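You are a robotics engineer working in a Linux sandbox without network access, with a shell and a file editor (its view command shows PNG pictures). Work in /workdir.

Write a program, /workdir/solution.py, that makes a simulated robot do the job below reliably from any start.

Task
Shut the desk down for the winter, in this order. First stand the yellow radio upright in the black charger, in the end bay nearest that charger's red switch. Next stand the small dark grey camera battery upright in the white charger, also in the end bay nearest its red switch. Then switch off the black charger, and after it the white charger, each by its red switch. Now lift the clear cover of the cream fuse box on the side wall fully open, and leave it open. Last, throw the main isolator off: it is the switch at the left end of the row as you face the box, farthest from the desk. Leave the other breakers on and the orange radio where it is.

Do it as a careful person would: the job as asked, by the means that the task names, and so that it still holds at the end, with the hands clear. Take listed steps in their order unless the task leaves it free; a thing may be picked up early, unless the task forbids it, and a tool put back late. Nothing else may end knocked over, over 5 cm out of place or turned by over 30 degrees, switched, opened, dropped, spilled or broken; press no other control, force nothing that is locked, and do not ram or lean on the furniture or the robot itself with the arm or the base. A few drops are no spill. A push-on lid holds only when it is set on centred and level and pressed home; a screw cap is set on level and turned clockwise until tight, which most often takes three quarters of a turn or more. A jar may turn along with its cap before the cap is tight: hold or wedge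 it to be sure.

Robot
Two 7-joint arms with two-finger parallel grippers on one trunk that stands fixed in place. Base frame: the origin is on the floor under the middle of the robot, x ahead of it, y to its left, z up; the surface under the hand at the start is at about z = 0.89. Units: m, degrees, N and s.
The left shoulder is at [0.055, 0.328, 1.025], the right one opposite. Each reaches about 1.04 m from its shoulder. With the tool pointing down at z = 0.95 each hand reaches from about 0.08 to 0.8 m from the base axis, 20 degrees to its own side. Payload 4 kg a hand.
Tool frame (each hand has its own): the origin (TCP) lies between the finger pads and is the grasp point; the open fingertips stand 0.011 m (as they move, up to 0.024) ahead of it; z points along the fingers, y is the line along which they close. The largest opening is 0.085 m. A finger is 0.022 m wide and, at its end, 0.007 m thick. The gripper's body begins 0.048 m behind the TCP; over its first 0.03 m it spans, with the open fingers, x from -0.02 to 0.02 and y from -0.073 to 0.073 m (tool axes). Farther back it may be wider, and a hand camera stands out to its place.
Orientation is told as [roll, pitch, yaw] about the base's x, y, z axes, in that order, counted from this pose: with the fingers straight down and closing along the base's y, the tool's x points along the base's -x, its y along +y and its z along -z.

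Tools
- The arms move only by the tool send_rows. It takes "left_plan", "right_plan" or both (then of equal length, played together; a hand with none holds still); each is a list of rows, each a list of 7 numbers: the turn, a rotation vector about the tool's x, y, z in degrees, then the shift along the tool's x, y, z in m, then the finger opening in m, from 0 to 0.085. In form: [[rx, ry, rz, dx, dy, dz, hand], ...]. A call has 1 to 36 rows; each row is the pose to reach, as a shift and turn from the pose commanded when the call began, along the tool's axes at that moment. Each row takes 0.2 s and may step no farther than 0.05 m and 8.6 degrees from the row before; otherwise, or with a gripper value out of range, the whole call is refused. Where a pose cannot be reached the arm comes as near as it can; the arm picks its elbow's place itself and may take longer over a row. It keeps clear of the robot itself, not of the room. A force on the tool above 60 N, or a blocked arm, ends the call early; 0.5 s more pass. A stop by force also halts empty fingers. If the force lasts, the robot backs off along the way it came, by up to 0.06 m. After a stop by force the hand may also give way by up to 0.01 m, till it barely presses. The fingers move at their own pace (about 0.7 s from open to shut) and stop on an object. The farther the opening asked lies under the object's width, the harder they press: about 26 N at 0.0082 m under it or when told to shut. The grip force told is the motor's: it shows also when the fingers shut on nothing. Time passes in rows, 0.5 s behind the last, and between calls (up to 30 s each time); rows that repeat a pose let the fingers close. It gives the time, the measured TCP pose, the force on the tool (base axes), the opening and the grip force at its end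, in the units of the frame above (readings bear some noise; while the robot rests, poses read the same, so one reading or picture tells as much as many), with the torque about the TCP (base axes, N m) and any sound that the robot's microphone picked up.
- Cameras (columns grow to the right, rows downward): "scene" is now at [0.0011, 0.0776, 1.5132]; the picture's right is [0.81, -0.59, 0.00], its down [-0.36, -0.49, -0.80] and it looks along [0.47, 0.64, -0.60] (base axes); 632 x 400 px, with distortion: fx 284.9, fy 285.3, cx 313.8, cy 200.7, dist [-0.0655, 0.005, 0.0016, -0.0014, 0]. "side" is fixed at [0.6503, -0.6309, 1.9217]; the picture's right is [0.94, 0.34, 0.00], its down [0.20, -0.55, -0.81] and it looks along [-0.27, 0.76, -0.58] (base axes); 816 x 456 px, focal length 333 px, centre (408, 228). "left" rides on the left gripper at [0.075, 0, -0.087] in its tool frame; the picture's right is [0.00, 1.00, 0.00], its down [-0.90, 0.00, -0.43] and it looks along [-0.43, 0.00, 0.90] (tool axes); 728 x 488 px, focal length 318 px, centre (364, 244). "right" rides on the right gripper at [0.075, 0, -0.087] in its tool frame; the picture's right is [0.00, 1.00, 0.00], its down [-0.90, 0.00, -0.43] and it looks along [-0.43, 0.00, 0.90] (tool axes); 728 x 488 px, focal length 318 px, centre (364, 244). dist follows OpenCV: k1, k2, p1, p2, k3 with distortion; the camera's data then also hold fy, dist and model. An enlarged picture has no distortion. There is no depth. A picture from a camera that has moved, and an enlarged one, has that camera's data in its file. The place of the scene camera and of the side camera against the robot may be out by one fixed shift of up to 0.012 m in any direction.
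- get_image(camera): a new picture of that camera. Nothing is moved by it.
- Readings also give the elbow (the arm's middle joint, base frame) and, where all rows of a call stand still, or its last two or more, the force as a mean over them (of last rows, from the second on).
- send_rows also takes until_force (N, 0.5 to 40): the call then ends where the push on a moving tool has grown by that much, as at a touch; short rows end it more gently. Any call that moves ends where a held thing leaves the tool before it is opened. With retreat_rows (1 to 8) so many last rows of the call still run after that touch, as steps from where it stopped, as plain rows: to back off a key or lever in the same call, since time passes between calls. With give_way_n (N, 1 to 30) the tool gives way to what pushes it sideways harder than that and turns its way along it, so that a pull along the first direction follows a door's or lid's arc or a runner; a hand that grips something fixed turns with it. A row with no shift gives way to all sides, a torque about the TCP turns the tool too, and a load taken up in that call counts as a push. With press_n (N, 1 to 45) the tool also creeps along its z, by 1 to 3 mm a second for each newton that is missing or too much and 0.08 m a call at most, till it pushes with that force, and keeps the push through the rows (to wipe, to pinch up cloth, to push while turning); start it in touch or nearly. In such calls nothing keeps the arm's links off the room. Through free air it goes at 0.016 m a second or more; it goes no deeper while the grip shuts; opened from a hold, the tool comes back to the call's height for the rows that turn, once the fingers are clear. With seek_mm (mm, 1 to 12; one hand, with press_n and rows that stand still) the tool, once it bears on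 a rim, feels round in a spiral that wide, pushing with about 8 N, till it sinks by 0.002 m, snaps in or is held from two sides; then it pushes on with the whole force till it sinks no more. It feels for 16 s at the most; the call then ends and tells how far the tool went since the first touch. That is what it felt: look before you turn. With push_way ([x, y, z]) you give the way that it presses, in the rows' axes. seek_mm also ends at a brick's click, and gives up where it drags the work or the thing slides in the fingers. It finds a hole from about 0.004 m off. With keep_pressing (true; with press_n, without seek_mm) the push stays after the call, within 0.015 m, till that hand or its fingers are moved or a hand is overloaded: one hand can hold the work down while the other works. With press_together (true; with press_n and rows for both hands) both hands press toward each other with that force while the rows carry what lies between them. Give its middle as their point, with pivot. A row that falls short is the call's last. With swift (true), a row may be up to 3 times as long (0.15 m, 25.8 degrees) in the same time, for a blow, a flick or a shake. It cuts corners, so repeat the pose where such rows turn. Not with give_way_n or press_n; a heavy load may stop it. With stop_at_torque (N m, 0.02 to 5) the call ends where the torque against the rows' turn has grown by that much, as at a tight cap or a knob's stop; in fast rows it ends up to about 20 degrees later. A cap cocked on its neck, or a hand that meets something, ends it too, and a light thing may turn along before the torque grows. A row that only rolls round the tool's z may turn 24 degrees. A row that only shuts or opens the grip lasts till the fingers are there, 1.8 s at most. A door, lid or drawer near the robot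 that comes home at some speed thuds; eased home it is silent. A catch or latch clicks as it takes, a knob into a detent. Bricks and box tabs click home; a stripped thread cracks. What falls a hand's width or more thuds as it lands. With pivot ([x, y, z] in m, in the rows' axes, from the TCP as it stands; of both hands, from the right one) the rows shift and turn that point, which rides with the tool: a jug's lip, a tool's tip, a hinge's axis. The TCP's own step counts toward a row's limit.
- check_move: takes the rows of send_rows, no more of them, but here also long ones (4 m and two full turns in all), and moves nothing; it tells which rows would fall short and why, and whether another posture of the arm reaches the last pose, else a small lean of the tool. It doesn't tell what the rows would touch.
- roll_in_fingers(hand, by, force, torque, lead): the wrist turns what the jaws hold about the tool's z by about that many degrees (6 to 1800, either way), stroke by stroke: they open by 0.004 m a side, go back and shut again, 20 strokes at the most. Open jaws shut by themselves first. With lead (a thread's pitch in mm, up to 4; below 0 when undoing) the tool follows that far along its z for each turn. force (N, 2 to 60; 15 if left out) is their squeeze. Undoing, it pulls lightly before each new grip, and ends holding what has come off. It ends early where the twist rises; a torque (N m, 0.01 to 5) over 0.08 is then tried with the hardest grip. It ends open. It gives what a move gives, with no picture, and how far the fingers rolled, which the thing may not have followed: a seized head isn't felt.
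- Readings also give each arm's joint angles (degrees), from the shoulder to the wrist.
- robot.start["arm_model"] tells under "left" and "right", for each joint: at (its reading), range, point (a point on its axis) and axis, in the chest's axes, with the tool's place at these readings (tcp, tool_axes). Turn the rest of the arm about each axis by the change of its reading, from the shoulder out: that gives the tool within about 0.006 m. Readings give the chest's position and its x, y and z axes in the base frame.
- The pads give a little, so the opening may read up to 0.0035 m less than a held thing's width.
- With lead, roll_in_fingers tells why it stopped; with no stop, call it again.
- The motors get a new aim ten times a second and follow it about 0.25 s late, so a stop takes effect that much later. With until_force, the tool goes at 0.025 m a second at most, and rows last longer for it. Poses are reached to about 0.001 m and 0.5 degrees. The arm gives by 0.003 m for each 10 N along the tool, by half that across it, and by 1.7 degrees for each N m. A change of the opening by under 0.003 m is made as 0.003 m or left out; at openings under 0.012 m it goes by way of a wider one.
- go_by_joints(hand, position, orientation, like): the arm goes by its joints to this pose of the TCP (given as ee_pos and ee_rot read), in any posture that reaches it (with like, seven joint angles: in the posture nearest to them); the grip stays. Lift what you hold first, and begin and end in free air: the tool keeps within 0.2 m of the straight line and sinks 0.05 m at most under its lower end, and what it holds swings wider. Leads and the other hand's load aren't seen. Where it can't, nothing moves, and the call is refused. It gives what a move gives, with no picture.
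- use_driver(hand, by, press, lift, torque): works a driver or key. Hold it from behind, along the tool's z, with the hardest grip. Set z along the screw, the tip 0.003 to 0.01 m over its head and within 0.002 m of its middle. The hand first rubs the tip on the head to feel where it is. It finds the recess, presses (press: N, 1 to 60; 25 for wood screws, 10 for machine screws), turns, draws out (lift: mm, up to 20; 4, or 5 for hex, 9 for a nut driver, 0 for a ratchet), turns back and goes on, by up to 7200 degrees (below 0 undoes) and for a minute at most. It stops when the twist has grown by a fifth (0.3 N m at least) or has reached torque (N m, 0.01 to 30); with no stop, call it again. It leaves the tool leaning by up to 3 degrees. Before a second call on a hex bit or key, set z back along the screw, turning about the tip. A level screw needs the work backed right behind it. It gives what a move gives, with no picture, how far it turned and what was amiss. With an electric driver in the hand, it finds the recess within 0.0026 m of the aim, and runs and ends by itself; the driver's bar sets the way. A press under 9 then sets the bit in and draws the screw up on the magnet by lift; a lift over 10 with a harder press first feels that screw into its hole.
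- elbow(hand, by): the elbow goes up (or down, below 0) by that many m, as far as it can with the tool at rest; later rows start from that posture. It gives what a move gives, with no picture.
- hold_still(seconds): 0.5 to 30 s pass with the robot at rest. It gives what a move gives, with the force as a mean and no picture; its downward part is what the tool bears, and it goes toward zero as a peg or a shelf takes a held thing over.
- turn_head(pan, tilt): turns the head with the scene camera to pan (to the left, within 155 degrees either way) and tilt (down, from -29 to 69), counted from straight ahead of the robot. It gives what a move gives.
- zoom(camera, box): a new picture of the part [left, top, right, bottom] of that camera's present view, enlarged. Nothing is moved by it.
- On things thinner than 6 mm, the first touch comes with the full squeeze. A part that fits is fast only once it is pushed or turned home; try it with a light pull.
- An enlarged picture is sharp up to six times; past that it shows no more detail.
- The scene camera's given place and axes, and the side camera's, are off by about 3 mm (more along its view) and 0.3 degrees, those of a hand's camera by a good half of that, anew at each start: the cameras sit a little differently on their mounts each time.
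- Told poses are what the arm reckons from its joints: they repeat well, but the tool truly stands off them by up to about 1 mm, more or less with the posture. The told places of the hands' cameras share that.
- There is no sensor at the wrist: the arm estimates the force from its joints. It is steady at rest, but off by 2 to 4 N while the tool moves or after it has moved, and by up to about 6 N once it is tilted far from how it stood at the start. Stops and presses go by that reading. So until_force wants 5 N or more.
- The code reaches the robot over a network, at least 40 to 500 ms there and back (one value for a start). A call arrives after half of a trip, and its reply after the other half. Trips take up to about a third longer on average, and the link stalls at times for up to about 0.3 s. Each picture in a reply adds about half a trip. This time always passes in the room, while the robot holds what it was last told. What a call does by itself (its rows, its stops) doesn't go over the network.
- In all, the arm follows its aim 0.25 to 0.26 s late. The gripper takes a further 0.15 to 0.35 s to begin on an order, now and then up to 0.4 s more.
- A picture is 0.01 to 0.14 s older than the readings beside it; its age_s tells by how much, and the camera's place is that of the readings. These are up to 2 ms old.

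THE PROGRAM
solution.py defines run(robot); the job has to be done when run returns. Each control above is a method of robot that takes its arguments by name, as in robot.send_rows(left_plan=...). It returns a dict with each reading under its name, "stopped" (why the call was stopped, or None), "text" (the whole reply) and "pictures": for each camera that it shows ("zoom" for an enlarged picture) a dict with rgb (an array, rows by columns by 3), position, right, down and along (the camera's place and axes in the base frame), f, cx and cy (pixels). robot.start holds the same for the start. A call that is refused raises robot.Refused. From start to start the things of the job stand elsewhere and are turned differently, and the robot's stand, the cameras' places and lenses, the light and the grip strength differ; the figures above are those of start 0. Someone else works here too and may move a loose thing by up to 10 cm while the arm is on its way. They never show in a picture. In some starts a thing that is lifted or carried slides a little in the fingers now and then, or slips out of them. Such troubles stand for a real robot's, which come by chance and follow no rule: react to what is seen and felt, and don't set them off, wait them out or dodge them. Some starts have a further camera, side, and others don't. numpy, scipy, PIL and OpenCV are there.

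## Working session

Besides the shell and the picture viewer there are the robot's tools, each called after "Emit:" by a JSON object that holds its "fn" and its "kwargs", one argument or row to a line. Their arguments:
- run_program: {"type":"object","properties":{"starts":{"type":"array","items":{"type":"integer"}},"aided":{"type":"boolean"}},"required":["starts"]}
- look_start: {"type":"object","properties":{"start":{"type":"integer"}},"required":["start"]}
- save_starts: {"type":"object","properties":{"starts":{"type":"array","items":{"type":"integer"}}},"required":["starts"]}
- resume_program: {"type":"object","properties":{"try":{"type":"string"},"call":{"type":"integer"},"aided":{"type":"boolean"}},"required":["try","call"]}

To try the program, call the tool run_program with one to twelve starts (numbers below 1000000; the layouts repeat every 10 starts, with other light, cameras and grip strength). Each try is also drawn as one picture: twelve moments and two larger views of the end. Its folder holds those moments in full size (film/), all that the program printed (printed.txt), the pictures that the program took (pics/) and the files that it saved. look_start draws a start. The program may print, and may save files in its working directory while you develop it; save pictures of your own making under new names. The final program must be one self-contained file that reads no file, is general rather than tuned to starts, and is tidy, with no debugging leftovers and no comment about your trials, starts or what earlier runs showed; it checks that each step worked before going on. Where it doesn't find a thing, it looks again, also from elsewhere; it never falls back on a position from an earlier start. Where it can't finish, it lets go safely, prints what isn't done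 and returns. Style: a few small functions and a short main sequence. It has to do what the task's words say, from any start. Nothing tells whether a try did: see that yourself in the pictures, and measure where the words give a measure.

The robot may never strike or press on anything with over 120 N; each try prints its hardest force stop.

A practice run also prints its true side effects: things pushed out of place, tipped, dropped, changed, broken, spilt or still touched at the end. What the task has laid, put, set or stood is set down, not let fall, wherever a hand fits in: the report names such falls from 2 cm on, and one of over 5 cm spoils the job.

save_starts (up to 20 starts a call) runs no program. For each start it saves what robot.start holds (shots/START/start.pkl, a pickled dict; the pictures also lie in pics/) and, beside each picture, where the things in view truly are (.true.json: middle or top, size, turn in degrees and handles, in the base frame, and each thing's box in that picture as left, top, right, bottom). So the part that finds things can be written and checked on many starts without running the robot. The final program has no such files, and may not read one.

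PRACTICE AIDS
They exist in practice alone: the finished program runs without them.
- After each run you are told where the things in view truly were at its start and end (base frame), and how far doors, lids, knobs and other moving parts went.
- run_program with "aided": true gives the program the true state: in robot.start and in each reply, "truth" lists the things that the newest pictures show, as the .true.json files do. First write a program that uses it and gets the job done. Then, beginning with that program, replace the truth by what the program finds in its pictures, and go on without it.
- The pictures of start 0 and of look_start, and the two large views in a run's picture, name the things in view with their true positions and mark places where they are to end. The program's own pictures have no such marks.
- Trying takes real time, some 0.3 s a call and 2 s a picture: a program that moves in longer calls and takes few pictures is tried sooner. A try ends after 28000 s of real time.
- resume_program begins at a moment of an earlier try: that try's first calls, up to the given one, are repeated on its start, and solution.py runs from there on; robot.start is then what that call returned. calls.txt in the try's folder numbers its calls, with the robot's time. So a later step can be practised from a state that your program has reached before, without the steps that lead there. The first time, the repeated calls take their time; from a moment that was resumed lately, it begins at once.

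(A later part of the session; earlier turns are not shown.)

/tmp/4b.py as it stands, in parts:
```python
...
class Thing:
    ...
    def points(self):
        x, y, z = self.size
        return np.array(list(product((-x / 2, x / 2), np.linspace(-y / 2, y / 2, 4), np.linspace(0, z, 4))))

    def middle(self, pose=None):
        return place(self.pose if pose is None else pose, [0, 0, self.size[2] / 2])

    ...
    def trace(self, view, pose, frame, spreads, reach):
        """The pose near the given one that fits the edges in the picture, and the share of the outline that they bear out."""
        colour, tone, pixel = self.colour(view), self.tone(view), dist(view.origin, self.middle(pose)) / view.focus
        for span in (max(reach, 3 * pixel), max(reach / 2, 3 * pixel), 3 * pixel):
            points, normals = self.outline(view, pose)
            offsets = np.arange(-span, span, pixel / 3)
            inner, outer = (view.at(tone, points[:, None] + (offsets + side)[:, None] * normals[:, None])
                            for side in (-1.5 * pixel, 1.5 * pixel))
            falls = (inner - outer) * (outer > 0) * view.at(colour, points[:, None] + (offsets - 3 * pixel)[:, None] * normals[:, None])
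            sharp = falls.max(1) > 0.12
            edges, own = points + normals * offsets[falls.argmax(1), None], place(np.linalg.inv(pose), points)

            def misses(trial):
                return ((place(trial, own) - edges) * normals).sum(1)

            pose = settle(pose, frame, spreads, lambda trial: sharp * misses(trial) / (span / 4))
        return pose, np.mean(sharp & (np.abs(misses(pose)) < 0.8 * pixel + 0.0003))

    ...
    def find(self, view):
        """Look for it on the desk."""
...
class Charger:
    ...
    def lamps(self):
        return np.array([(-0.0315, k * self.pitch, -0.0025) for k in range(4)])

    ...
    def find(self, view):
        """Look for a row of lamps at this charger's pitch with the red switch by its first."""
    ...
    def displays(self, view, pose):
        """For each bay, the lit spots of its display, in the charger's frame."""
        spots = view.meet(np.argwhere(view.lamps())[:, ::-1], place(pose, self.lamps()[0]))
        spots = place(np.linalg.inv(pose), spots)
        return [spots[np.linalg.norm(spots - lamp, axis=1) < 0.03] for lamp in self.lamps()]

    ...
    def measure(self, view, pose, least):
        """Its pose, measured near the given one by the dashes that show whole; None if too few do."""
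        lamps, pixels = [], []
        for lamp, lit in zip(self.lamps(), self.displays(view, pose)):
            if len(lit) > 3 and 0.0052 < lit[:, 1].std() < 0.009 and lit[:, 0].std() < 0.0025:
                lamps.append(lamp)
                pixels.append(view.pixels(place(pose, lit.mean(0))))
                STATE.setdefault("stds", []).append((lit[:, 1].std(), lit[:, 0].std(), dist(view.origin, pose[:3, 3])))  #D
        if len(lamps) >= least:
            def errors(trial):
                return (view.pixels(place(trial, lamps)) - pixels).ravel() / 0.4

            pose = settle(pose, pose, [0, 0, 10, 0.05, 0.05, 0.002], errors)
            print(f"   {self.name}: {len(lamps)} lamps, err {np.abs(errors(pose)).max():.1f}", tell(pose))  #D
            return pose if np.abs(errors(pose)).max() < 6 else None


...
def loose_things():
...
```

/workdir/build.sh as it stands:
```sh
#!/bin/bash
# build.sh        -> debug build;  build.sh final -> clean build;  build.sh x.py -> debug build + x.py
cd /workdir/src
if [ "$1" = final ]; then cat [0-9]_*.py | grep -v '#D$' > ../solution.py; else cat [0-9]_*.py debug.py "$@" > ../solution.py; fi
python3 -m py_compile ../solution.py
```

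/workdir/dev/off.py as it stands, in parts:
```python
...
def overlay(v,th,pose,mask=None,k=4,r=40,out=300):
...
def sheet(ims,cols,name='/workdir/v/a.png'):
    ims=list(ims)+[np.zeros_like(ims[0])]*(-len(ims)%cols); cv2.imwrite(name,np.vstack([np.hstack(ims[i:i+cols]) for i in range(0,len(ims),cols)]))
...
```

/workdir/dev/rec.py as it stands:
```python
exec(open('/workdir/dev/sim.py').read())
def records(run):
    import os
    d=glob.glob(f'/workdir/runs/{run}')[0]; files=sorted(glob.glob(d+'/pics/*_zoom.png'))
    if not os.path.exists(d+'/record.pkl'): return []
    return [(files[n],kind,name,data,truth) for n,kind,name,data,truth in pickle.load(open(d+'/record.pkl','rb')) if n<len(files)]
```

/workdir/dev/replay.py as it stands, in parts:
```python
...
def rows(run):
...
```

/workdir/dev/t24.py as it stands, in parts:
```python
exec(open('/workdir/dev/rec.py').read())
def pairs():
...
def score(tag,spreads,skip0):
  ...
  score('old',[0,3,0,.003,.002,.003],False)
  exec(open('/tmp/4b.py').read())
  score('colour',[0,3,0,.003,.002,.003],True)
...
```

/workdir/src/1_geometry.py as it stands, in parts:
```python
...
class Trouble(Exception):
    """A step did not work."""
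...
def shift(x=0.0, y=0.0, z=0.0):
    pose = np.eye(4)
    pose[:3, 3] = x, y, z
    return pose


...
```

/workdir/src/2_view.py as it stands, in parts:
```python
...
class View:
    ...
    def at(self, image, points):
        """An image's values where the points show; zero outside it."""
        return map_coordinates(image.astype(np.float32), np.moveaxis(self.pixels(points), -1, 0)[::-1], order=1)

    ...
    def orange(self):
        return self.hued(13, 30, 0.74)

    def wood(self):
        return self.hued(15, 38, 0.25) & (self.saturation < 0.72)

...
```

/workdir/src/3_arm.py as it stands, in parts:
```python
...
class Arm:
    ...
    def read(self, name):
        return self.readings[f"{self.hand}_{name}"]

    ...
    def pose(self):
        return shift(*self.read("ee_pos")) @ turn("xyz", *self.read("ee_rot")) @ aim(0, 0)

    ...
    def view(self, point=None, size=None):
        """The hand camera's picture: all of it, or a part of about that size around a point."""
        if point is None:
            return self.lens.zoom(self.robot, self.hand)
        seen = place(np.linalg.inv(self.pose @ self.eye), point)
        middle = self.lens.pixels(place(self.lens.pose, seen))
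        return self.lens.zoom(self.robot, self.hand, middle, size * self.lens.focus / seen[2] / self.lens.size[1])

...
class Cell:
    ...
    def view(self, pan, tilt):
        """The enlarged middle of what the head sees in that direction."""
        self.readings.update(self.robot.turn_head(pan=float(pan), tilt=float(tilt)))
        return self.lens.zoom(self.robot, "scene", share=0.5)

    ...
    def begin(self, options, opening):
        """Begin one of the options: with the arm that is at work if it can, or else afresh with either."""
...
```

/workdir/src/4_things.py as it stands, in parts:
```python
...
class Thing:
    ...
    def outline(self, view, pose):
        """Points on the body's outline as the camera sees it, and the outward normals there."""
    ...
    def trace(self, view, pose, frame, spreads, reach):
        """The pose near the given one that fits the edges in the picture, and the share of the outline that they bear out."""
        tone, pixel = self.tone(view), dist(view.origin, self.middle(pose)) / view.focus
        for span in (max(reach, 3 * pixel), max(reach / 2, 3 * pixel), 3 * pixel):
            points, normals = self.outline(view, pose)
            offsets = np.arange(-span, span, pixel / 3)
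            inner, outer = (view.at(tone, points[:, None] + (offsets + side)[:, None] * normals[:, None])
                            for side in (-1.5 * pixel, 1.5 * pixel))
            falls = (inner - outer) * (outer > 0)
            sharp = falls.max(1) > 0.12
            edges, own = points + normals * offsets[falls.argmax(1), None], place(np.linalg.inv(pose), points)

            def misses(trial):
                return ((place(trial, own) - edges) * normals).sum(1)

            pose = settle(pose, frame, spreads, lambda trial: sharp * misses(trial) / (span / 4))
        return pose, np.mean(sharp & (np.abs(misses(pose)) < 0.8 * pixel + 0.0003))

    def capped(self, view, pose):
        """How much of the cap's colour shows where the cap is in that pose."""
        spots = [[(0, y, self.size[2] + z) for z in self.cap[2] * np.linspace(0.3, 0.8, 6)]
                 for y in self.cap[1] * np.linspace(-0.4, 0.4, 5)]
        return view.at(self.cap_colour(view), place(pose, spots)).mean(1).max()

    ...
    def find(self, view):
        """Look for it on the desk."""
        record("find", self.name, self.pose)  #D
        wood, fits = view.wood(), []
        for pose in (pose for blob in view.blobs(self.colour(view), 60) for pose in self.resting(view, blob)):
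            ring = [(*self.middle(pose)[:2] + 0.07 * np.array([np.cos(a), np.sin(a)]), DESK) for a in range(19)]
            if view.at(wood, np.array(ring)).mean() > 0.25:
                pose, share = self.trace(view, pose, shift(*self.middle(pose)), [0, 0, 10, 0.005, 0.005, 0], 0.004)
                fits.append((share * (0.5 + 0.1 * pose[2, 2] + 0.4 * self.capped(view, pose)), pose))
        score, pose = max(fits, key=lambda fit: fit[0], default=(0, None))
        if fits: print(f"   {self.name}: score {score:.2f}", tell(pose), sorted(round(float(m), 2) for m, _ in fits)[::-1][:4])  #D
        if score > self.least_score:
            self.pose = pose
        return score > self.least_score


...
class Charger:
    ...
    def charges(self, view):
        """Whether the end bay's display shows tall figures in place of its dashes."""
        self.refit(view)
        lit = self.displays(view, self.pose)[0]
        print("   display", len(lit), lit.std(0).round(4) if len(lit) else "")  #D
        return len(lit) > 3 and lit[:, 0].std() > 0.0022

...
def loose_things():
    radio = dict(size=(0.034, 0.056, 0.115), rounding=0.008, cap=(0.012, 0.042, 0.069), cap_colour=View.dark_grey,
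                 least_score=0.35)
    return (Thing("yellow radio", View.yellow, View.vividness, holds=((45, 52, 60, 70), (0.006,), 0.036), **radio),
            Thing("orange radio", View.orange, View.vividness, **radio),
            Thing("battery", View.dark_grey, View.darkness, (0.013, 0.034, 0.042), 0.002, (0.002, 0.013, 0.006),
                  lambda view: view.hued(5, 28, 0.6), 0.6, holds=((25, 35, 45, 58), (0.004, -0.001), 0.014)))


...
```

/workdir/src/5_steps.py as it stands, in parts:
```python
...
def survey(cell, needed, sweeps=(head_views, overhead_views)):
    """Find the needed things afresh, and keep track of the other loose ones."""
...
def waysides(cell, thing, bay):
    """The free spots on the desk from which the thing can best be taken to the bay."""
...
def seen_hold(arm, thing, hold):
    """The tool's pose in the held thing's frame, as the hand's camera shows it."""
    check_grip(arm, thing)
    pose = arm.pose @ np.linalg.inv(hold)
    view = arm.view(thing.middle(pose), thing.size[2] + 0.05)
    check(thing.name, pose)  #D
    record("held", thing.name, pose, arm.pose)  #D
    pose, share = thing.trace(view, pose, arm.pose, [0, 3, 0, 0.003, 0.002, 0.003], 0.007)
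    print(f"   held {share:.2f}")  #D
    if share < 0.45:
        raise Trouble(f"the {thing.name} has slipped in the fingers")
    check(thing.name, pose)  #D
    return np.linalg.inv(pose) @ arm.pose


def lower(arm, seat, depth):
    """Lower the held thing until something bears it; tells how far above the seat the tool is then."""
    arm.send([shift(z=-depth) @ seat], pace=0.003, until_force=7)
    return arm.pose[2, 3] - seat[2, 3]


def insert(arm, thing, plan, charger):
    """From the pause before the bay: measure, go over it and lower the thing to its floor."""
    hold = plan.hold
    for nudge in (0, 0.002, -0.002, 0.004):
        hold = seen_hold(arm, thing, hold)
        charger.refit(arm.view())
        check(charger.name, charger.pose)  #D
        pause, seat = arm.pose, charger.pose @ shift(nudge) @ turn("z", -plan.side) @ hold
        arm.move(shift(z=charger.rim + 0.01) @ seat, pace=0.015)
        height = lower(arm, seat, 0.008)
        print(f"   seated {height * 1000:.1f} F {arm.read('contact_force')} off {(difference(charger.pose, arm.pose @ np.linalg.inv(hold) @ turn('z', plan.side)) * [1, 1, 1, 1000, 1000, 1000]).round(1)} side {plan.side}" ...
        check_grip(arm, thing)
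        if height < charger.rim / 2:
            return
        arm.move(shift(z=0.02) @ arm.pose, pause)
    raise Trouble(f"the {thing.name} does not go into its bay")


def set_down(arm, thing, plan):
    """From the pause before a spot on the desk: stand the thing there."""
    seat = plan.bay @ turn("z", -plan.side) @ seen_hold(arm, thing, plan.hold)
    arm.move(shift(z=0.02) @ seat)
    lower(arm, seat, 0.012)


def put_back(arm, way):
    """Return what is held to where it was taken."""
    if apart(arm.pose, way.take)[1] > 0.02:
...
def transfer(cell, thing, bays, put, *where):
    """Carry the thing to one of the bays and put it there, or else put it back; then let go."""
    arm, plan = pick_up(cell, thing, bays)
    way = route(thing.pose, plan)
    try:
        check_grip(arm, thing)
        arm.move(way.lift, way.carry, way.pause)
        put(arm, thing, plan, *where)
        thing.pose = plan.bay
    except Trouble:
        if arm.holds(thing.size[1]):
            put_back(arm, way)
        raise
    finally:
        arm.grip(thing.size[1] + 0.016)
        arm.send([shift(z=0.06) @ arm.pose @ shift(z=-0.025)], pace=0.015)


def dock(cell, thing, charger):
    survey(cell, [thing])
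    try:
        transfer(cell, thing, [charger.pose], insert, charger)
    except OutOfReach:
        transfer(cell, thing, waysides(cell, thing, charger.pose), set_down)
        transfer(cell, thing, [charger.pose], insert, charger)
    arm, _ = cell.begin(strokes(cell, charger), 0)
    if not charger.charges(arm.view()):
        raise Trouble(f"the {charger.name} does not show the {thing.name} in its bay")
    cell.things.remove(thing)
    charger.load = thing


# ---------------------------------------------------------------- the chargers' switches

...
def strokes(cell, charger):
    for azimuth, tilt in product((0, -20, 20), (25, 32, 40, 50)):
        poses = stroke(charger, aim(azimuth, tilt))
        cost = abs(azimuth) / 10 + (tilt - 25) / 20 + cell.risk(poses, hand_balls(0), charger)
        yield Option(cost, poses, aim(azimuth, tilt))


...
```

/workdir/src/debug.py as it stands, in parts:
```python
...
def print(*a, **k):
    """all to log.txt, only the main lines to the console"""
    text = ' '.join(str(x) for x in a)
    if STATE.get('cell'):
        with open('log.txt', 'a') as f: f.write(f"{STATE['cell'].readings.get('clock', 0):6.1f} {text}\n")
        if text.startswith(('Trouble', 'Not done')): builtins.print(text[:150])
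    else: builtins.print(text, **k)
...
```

```bash
cd /workdir; python3 - <<'E'
p='src/4_things.py'; s=open(p).read()
s=s.replace('''        lamps, pixels = [], []
        for lamp, lit in zip(self.lamps(), self.displays(view, pose)):
            if len(lit) > 3 and 0.0052 < lit[:, 1].std() < 0.009 and lit[:, 0].std() < 0.0025:''','''        lamps, pixels, pixel = [], [], dist(view.origin, pose[:3, 3]) / view.focus
        for lamp, lit in zip(self.lamps(), self.displays(view, pose)):
            if len(lit) > 3 and -0.7 * pixel < lit[:, 1].std() - 0.0065 < 0.002 and lit[:, 0].std() < 0.0025:''')
open(p,'w').write(s)
s=s.replace('''            falls = (inner - outer) * (outer > 0)
''','''            falls = (inner - outer) * (outer > 0) * view.at(colour, points[:, None] + (offsets - 3 * pixel)[:, None] * normals[:, None])
''').replace("tone, pixel = self.tone(view), dist(","colour, tone, pixel = self.colour(view), self.tone(view), dist(")
open('/tmp/4b.py','w').write(s)
E
cd dev; python3 - <<'E'
exec(open('t24.py').read().split("if __name__")[0])
score('tight',[0,.3,0,.003,.002,.003],False)
score('none',[0,0,0,.003,.002,.003],False)
exec(open('/tmp/4b.py').read())
score('colour none',[0,0,0,.003,.002,.003],False)
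E
```

```text
tight
   014_start50 yel 0.73 prior [ 1.1 -0.6 -0.2] thing [ 1.6  0.3 -2.4] bay [ 2.5  0.6 -3.1] rel [ 0.9  0.3 -0.7] tilt 0.2 0 [6.7 6.7]
   014_start50 bat 0.91 prior [-0.7 -0.   5.9] thing [ 2.7  0.3 -2.6] bay [ 0.7  0.3 -2.6] rel [-2. -0. -0.] tilt 0.5 0 [6.4 6.4 6.3]
   015_start60 yel 0.90 prior [-0.7  0.6 -0. ] thing [-2.2  0.9  0.7] bay [-2.9  0.4 -0.9] rel [-0.6 -0.4 -1.6] tilt 0.3 0 [6.6 6.5]
   015_start60 yel 0.82 prior [-2.6  0.2  0.3] thing [-3.2  0.2  0.4] bay [-2.3  0.8 -1.3] rel [ 0.9  0.7 -1.7] tilt 0.6 0 [6.3 6.6 6.6]
   015_start60 yel 0.78 prior [-2.8  0.5  0.3] thing [-3.6  0.1  0.3] bay [-2.2  1.  -1.5] rel [ 1.4  0.9 -1.8] tilt 0.5 0 [6.4 6.6 6.4]
   015_start60 bat 0.95 prior [-1.8  0.4  0.2] thing [-1.3  0.5  0.8] bay [-2.4  0.7  0.7] rel [-1.1  0.2 -0.1] tilt 0.4 1 [6.6 6.6 6.6]
   016_start63 yel 0.70 prior [0.8 0.6 0. ] thing [0.1 1.8 1.2] bay [-0.2  3.   0.6] rel [-0.3  1.2 -0.6] tilt 1.2 0 [6.5 6.7]
   016_start63 bat 0.93 prior [1.1 0.6 0.6] thing [1.8 1.5 0.4] bay [0.7 2.1 0.9] rel [-1.1  0.6  0.5] tilt 0.7 0 [6.8 6.8]
   016_start70 yel 0.83 prior [ 0.5  0.8 -0.5] thing [ 0.   0.5 -1.3] bay [-1.5  0.1 -0.5] rel [-1.5 -0.4  0.7] tilt 0.1 0 [6.7 6.7]
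   016_start70 yel 0.67 prior [-0.8  0.2  0.1] thing [-0.4 -0.4 -0.7] bay [-1.   1.  -0.5] rel [-0.6  1.4  0.2] tilt 2.0 1 [6.3 6.6 6.8]
none
   014_start50 yel 0.75 prior [ 1.1 -0.6 -0.2] thing [ 1.6  0.4 -2.4] bay [ 2.5  0.6 -3.1] rel [ 0.9  0.3 -0.7] tilt 0.2 0 [6.7 6.7]
   014_start50 bat 0.91 prior [-0.7 -0.   5.9] thing [ 2.7  0.3 -2.5] bay [ 0.7  0.3 -2.6] rel [-1.9 -0.  -0.1] tilt 0.3 0 [6.4 6.4 6.3]
   015_start60 yel 0.90 prior [-0.7  0.6 -0. ] thing [-2.3  0.9  0.8] bay [-2.9  0.4 -0.9] rel [-0.6 -0.4 -1.7] tilt 0.3 0 [6.6 6.5]
   015_start60 yel 0.77 prior [-2.6  0.2  0.3] thing [-2.9  0.2  0.4] bay [-2.3  0.8 -1.3] rel [ 0.6  0.7 -1.7] tilt 0.2 0 [6.3 6.6 6.6]
   015_start60 yel 0.80 prior [-2.8  0.5  0.3] thing [-3.6  0.1  0.3] bay [-2.2  1.  -1.5] rel [ 1.3  0.9 -1.8] tilt 0.5 0 [6.4 6.6 6.4]
   015_start60 bat 0.95 prior [-1.8  0.4  0.2] thing [-1.3  0.5  0.8] bay [-2.4  0.7  0.7] rel [-1.1  0.2 -0.1] tilt 0.4 1 [6.6 6.6 6.6]
   016_start63 yel 0.68 prior [0.8 0.6 0. ] thing [0.9 1.8 1. ] bay [-0.2  3.   0.6] rel [-1.1  1.2 -0.5] tilt 0.3 0 [6.5 6.7]
   016_start63 bat 0.93 prior [1.1 0.6 0.6] thing [1.8 1.5 0.5] bay [0.7 2.1 0.9] rel [-1.1  0.6  0.4] tilt 0.3 0 [6.8 6.8]
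   016_start70 yel 0.85 prior [ 0.5  0.8 -0.5] thing [-0.1  0.5 -1.3] bay [-1.5  0.1 -0.5] rel [-1.4 -0.4  0.7] tilt 0.1 0 [6.7 6.7]
   016_start70 yel 0.67 prior [-0.8  0.2  0.1] thing [-0.3 -0.4 -0.7] bay [-1.   1.  -0.5] rel [-0.7  1.4  0.2] tilt 2.1 1 [6.3 6.6 6.8]
colour none
   014_start50 yel 0.72 prior [ 1.1 -0.6 -0.2] thing [ 1.9  0.2 -2.4] bay [ 2.5  0.6 -3.1] rel [ 0.6  0.4 -0.6] tilt 0.2 0 [6.7 6.7]
   014_start50 bat 0.91 prior [-0.7 -0.   5.9] thing [ 2.6  0.3 -2.5] bay [ 0.7  0.3 -2.6] rel [-1.9 -0.  -0.1] tilt 0.3 0 [6.4 6.4 6.3]
   015_start60 yel 0.85 prior [-0.7  0.6 -0. ] thing [-2.3  0.9  0.7] bay [-2.9  0.4 -0.9] rel [-0.6 -0.5 -1.6] tilt 0.3 0 [6.6 6.5]
   015_start60 yel 0.85 prior [-2.6  0.2  0.3] thing [-2.9  0.1  0.4] bay [-2.3  0.8 -1.3] rel [ 0.6  0.8 -1.7] tilt 0.2 0 [6.3 6.6 6.6]
   015_start60 yel 0.78 prior [-2.8  0.5  0.3] thing [-3.5  0.   0.3] bay [-2.2  1.  -1.5] rel [ 1.3  1.  -1.9] tilt 0.5 0 [6.4 6.6 6.4]
   015_start60 bat 0.64 prior [-1.8  0.4  0.2] thing [-1.5  0.5  0.3] bay [-2.4  0.7  0.7] rel [-0.9  0.1  0.4] tilt 0.4 1 [6.6 6.6 6.6]
   016_start63 yel 0.72 prior [0.8 0.6 0. ] thing [0.8 1.7 1.1] bay [-0.2  3.   0.6] rel [-0.9  1.3 -0.5] tilt 0.3 0 [6.5 6.7]
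   016_start63 bat 0.90 prior [1.1 0.6 0.6] thing [1.9 1.5 0.4] bay [0.7 2.1 0.9] rel [-1.2  0.6  0.4] tilt 0.3 0 [6.8 6.8]
   016_start70 yel 0.82 prior [ 0.5  0.8 -0.5] thing [ 0.   0.5 -1.3] bay [-1.5  0.1 -0.5] rel [-1.5 -0.4  0.7] tilt 0.1 0 [6.7 6.7]
   016_start70 yel 0.62 prior [-0.8  0.2  0.1] thing [ 0.5 -0.4 -1.3] bay [-1.   1.  -0.5] rel [-1.5  1.4  0.8] tilt 2.1 1 [6.3 6.6 6.8]
```

```bash
cd /workdir; python3 - <<'E'
p='src/5_steps.py'; s=open(p).read()
s=s.replace("[0, 3, 0, 0.003, 0.002, 0.003], 0.007)","[0, 0.3, 0, 0.003, 0.002, 0.003], 0.007)")
s=s.replace("for nudge in (0, 0.002, -0.002, 0.004):","for nudge in ((0, 0), (0.002, 0), (-0.002, 0), (0, -0.002), (0, 0.002), (0.004, 0)):").replace("charger.pose @ shift(nudge) @","charger.pose @ shift(*nudge) @")
s=s.replace("        if height < charger.rim / 2:\n            return\n","        if height < charger.rim / 2:\n            return charger.pose\n")
s=s.replace("    lower(arm, seat, 0.012)\n\n\ndef put_back","    lower(arm, seat, 0.012)\n    return plan.bay\n\n\ndef put_back")
s=s.replace("        put(arm, thing, plan, *where)\n        thing.pose = plan.bay\n","        thing.pose = put(arm, thing, plan, *where)\n")
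a=s.index('def dock('); b=s.index("# ---------------------------------------------------------------- the chargers' switches")
s=s[:a]+'''def fetch(cell, thing, charger):
    """Take the thing to the end bay, by way of a better spot on the desk if need be."""
    survey(cell, [thing])
    if thing.pose[2, 2] < 0.5:
        survey(cell, [thing], (overhead_views,))
    try:
        transfer(cell, thing, [charger.pose], insert, charger)
    except OutOfReach:
        transfer(cell, thing, waysides(cell, thing, charger.pose), set_down)
        transfer(cell, thing, [charger.pose], insert, charger)


def dock(cell, thing, charger):
    if thing.pose is not charger.pose:
        fetch(cell, thing, charger)
    arm, _ = cell.begin(strokes(cell, charger), 0)
    if not charger.charges(arm.view()):
        raise Trouble(f"the {charger.name} does not show the {thing.name} in its bay")
    cell.things.remove(thing)
    charger.load = thing


'''+s[b:]
open(p,'w').write(s)
p='src/4_things.py'; s=open(p).read()
s=s.replace('''                fits.append((share * (0.5 + 0.1 * pose[2, 2] + 0.4 * self.capped(view, pose)), pose))
        score, pose = max(fits, key=lambda fit: fit[0], default=(0, None))''','''                fits.append((share * (0.6 + 0.4 * self.capped(view, pose)), pose))
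        score, pose = max(fits, key=lambda fit: fit[0] * (1.5 + fit[1][2, 2]), default=(0, None))''')
s=s.replace('''"""Look for it on the desk."""''','''"""Look for it on the desk; in doubt, it stands upright."""''')
open(p,'w').write(s)
E
cd dev; python3 replay.py '011*' '01[4-6]*'
```

```text
yellow radio head 8 ok; min score [0.38 0.4  0.41] max none 0 err rms [7.5 9.1 0. ] yaw max 10.1
     yellow radio head 016_70/007 miss 0.35; 016_70/053 WRONG 0.39; 016_70/073 miss 0.34; 016_70/080 WRONG 0.37; 016_70/094 WRONG 0.44; 016_70/113 miss 0.31; 016_70/119 WRONG 0.36; 016_70/133 miss 0.34; 016_70/137 WRONG 0.37; 016_70/157 WRONG 0.41 10
yellow radio hand 8 ok; min score [0.47 0.47 0.6 ] max none 0 err rms [1.6 0.7 0. ] yaw max 5.7
     yellow radio hand 016_70/057 miss 0; 016_70/058 miss 0; 016_70/062 miss 0; 016_70/064 miss 0.14; 016_70/083 miss 0; 016_70/084 miss 0; 016_70/088 WRONG 0.64; 016_70/097 miss 0; 016_70/098 miss 0; 016_70/101 miss 0; 016_70/104 miss 0.2; 016_70/122 miss 0; 016_70/123 miss 0; 016_70/126 WRONG 0.66 21
orange radio head 12 ok; min score [0.62 0.64 0.65] max none 0 err rms [11.5  9.5  0. ] yaw max 2.1
     orange radio head 015_60/017 FALSE 0.54; 015_60/019 FALSE 0.55; 016_63/018 FALSE 0.81; 016_63/032 FALSE 0.74 4
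orange radio hand 6 ok; min score [0.87 0.89 0.89] max none 0 err rms [1.2 2.2 0. ] yaw max 3.5
battery head 15 ok; min score [0.76 0.78 0.81] max none 0.29 err rms [7.8 7.7 0. ] yaw max 4.1
     battery head 014_50/066 miss 0.3; 014_50/068 miss 0.36; 014_50/071 miss 0.38; 014_50/073 miss 0.31; 014_50/075 miss 0.44; 014_50/078 miss 0.33; 014_50/097 miss 0.38; 014_50/100 miss 0.36; 014_50/102 miss 0.4; 014_50/104 miss 0.41; 014_50/106 miss 0.38; 014_50/109 miss 0.35; 014_50/126 miss 0.36; 014_50/129 miss 0.3 24
battery hand 8 ok; min score [0.64 0.68 0.84] max none 0.46 err rms [1.2 1.1 0. ] yaw max 8.8
     battery hand 014_50/094 miss 0.3; 016_70/088 miss 0.52; 016_70/126 miss 0.52; 016_70/144 miss 0.54; 016_70/163 miss 0.52 5
```

```bash
cd /workdir/dev; cat > t25.py <<'E'
exec(open('/workdir/dev/rec.py').read())
th={t.name[0]:t for t in loose_things()}; ims=[]
for a in sys.argv[1:]:
    run,k,nm=a.split('/'); f=glob.glob(f'/workdir/runs/{run.replace("_","_start")}/pics/{k}_zoom.png')[0]; v=pic(f); t=th[nm]; t.least_score=0
    t.find(v); px=v.focus*t.size[2]/dist(v.origin,t.middle()); print(a,'cam',(v.origin-t.middle()).round(2),'capped',t.capped(v,t.pose))
    ims.append(overlay(v,t,t.pose,t.colour(v),r=px*1.1,out=380))
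sheet(ims,4)
E
python3 t25.py 016_70/007/y 016_70/088/b 016_70/144/b 016_70/163/b 014_50/047/b 014_50/050/b 016_63/046/y 014_50/024/y 2>&1 | cut -c1-150; ls /workdir/runs/014_start50/pics/*zoom.png | head -16 | xargs -n1 basename | tr '\n' ' '
```

```text
   yellow radio: score 0.35 [0.4212 0.2971 0.8900] yaw -141.1 tilt 0.0 [0.53, 0.35, 0.29]
016_70/007/y cam [-0.4  -0.28  0.54] capped 0.09751851
   battery: score 0.52 [0.4229 0.5034 0.8900] yaw 32.2 tilt 0.0 [0.53, 0.52, 0.24]
016_70/088/b cam [0.15 0.09 0.36] capped 0.0
   battery: score 0.54 [0.4320 0.5122 0.8900] yaw -150.3 tilt 0.0 [0.72, 0.54]
016_70/144/b cam [0.13 0.07 0.36] capped 0.0
   battery: score 0.52 [0.4231 0.5036 0.8900] yaw 32.3 tilt 0.0 [0.52, 0.47, 0.24]
016_70/163/b cam [0.15 0.09 0.36] capped 0.0
   battery: score 0.68 [0.2769 0.1899 0.8900] yaw 109.6 tilt 0.0 [0.68, 0.66, 0.2]
014_50/047/b cam [-0.14 -0.05  0.16] capped 1.0
   battery: score 0.64 [0.2773 0.1898 0.8900] yaw 108.5 tilt 0.0 [0.64, 0.33, 0.2]
014_50/050/b cam [-0.12 -0.04  0.12] capped 1.0
Traceback (most recent call last):
  File "/workdir/dev/t25.py", line 4, in <module>
    run,k,nm=a.split('/'); f=glob.glob(f'/workdir/runs/{run.replace("_","_start")}/pics/{k}_zoom.png')[0]; v=pic(f); t=th[nm]; t.least_score=0
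                             ~~~~~~~~~~~~~~~~~~~~~~~~~~~~~~~~~~~~~~~~~~~~~~~~~~~~~~~~~~~~~~~~~~~~~~~~~^^^
IndexError: list index out of range
005_zoom.png 007_zoom.png 010_zoom.png 012_zoom.png 014_zoom.png 017_zoom.png 019_zoom.png 022_zoom.png 024_zoom.png 029_zoom.png 030_zoom.png 037_zoom.png 041_zoom.png 047_zoom.png 050_zoom.png 055_zoom.png 
```

```bash
cd /workdir/dev; python3 t25.py 016_70/007/y 016_70/088/b 016_70/144/b 016_70/163/b 014_50/047/b 014_50/050/b 014_50/022/y 014_50/024/y >/dev/null 2>&1
```

```text
(no output)
```

View /workdir/v/a.png

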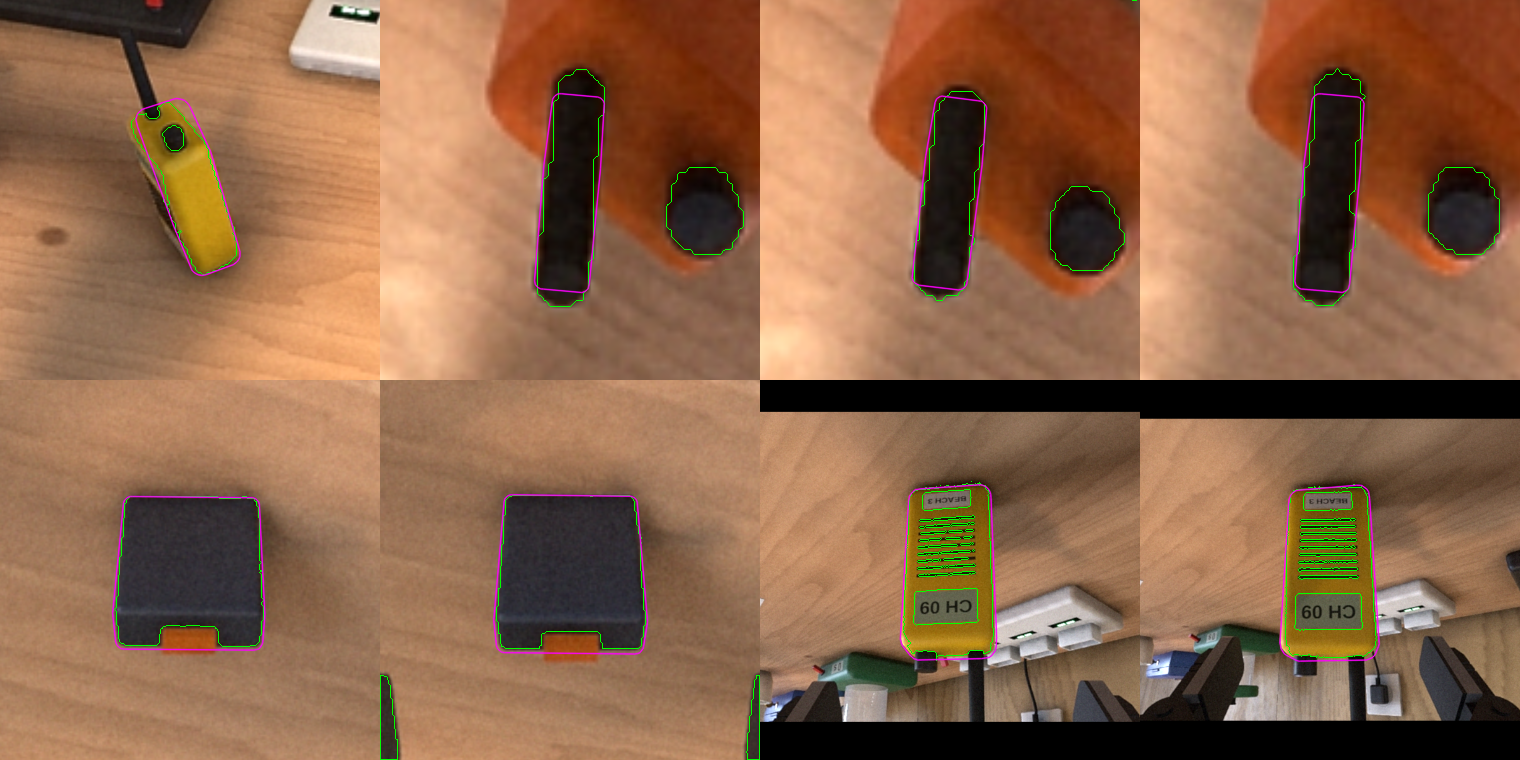

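```bash
cd /workdir; python3 - <<'E'
p='src/4_things.py'; s=open(p).read()
s=s.replace("< 0.8 * pixel + 0.0003))","< 0.8 * pixel + 0.016 * self.size[2]))")
s=s.replace('''                fits.append((share * (0.6 + 0.4 * self.capped(view, pose)), pose))
''','''                points, normals = self.outline(view, pose)
                if view.at(orange, points + 0.006 * normals).mean() < 0.3:      # or it is the other radio's aerial
                    fits.append((share * (0.6 + 0.4 * self.capped(view, pose)), pose))
''').replace("wood, fits = view.wood(), []","wood, orange, fits = view.wood(), view.orange(), []")
open(p,'w').write(s)
E
cd dev; python3 - <<'E'
import sys
exec(open('replay.py').read().split("if __name__")[0])
A=[r for run in ['011*','012*','013*','01[4-6]*'] for d in sorted(glob.glob('/workdir/runs/'+run)) for r in rows(d.split('/')[-1])]
for name in('yellow radio','orange radio','battery'):
    for hand in(False,True):
        B=[r for r in A if r[1]==name and r[3]==hand]
        for k in('ok','none','miss','WRONG','FALSE'):
            S=sorted((r[4],r[0]) for r in B if r[2]==k)
            if S: print(name,hand,k,len(S),S[:4] if k=='ok' else S[::-1][:4])
E
```

```text
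yellow radio False ok 27 [(0.51, '016_70/007'), (0.54, '015_60/007'), (0.56, '014_50/007'), (0.58, '016_70/017')]
yellow radio False none 19 [(0, '016_70/154'), (0, '016_70/135'), (0, '016_70/130'), (0, '016_70/117')]
yellow radio False WRONG 9 [(0.83, '016_70/080'), (0.77, '016_70/133'), (0.77, '016_70/119'), (0.77, '016_70/113')]
yellow radio True ok 48 [(0.67, '014_50/024'), (0.72, '014_50/022'), (0.72, '016_70/024'), (0.73, '013_42/032')]
yellow radio True none 6 [(0, '016_70/151'), (0, '016_70/149'), (0, '016_70/109'), (0, '016_70/107')]
yellow radio True miss 15 [(0, '016_70/160'), (0, '016_70/159'), (0, '016_70/144'), (0, '016_70/140')]
yellow radio True WRONG 6 [(0.8, '016_70/146'), (0.77, '016_70/163'), (0.77, '016_70/088'), (0.77, '016_70/064')]
orange radio False ok 12 [(0.68, '014_50/019'), (0.68, '014_50/155'), (0.69, '014_50/126'), (0.71, '014_50/017')]
orange radio False none 53 [(0, '016_70/130'), (0, '016_70/092'), (0, '016_70/050'), (0, '016_70/012')]
orange radio False FALSE 22 [(0.96, '013_41/070'), (0.94, '016_63/018'), (0.94, '013_41/087'), (0.94, '013_41/061')]
orange radio True ok 6 [(0.91, '016_70/062'), (0.93, '016_70/088'), (0.93, '016_70/163'), (0.94, '016_70/101')]
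battery False ok 27 [(0.82, '016_70/005'), (0.89, '013_41/049'), (0.89, '014_50/005'), (0.9, '013_41/011')]
battery False none 54 [(0.38, '013_44/183'), (0.34, '013_44/222'), (0.33, '014_50/080'), (0.32, '014_50/168')]
battery False miss 48 [(0.5, '014_50/075'), (0.49, '014_50/135'), (0.49, '014_50/131'), (0.45, '014_50/159')]
battery True ok 8 [(0.85, '016_70/062'), (0.89, '014_50/050'), (0.89, '016_70/101'), (0.94, '014_50/047')]
battery True none 13 [(0.56, '014_50/091'), (0.53, '014_50/177'), (0.49, '014_50/120'), (0.47, '014_50/149')]
battery True miss 23 [(0.43, '013_44/111'), (0.37, '013_44/194'), (0.36, '016_70/088'), (0.36, '013_44/074')]
```

```bash
cd /workdir; sed -i 's/lambda view: view.hued(5, 28, 0.6), 0.6, holds/lambda view: view.hued(5, 28, 0.6), 0.65, holds/' src/4_things.py; ./build.sh; cat > brief.py <<'E'
import sys,glob,re
for pat in sys.argv[1:]:
  for d in sorted(glob.glob('/workdir/runs/'+pat)):
    out=[]
    for l in open(d+'/log.txt'):
        t,_,r=l.strip().partition(' '); r=r.strip(); w=r.split()
        if not w: continue
        if w[0]=='plan': out.append(w[1][0]+w[2][1:]+':'+w[4].split('.')[0])
        elif w[0]=='Done:': out.append(f'|{float(t):.0f}s|')
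        elif w[0].startswith('Trouble') or w[0]=='Not': out.append('\n  '+t+' '+r[:90]+'\n')
        elif w[0]=='seated': out.append('seat '+w[1])
        elif r.startswith('= in bay'): out.append(re.sub(r'\s+',' ',r[9:].split(' foot')[0]))
        elif w[0]=='held': out.append('held '+w[1])
        elif w[0]=='lean': out.append('lean '+(f'{float(w[1])*1000:.1f}' if w[1]!='None' else 'None'))
        elif r.startswith('= fuse box'): out.append('fb'+re.sub(r'\s+',' ',r[15:].split(' yaw')[0]))
        elif w[0]=='cover': out.append(' '.join(w[:3]))
        elif w[0]=='lever': out.append('lever '+(f"{float(w[-1].strip(']'))*1000:.1f}" if w[1]!='None' else 'None'))
        elif w[0]=='off': out.append('off')
        elif w[0]=='end': out.append(r)
    print(d[14:],' '.join(out))
E
python3 brief.py 016_start63
```

```text
016_start63 l0:1 r0:2 |42s| r1:6 held 0.78 seat 2.2 [-3.5 2.1] yaw 0.0 tilt 3 r0:3 |79s| r0:2 off r0:6 held 0.90 seat -0.7 [-0.7 0.7] yaw 0.0 tilt 1 r0:2 |120s| r0:4 lean 4.3 lean -5.4 |133s| r0:1 lean 3.7 lean -4.7 |145s| r2:4 off r1:3 r1:3 r0:2 fb[-0.8 1. 0.8] r0:1 r1:1 l1:1 off fb[-0.6 2.5 -1.5] l0:2 cover True 0.0009 |215s| fb[-0.6 2.5 -1.5] l0:1 l0:0 fb[ 4.2 1.4 -1.9] l0:2 lever 0.3 lever -17.9 |239s| end real 581
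```

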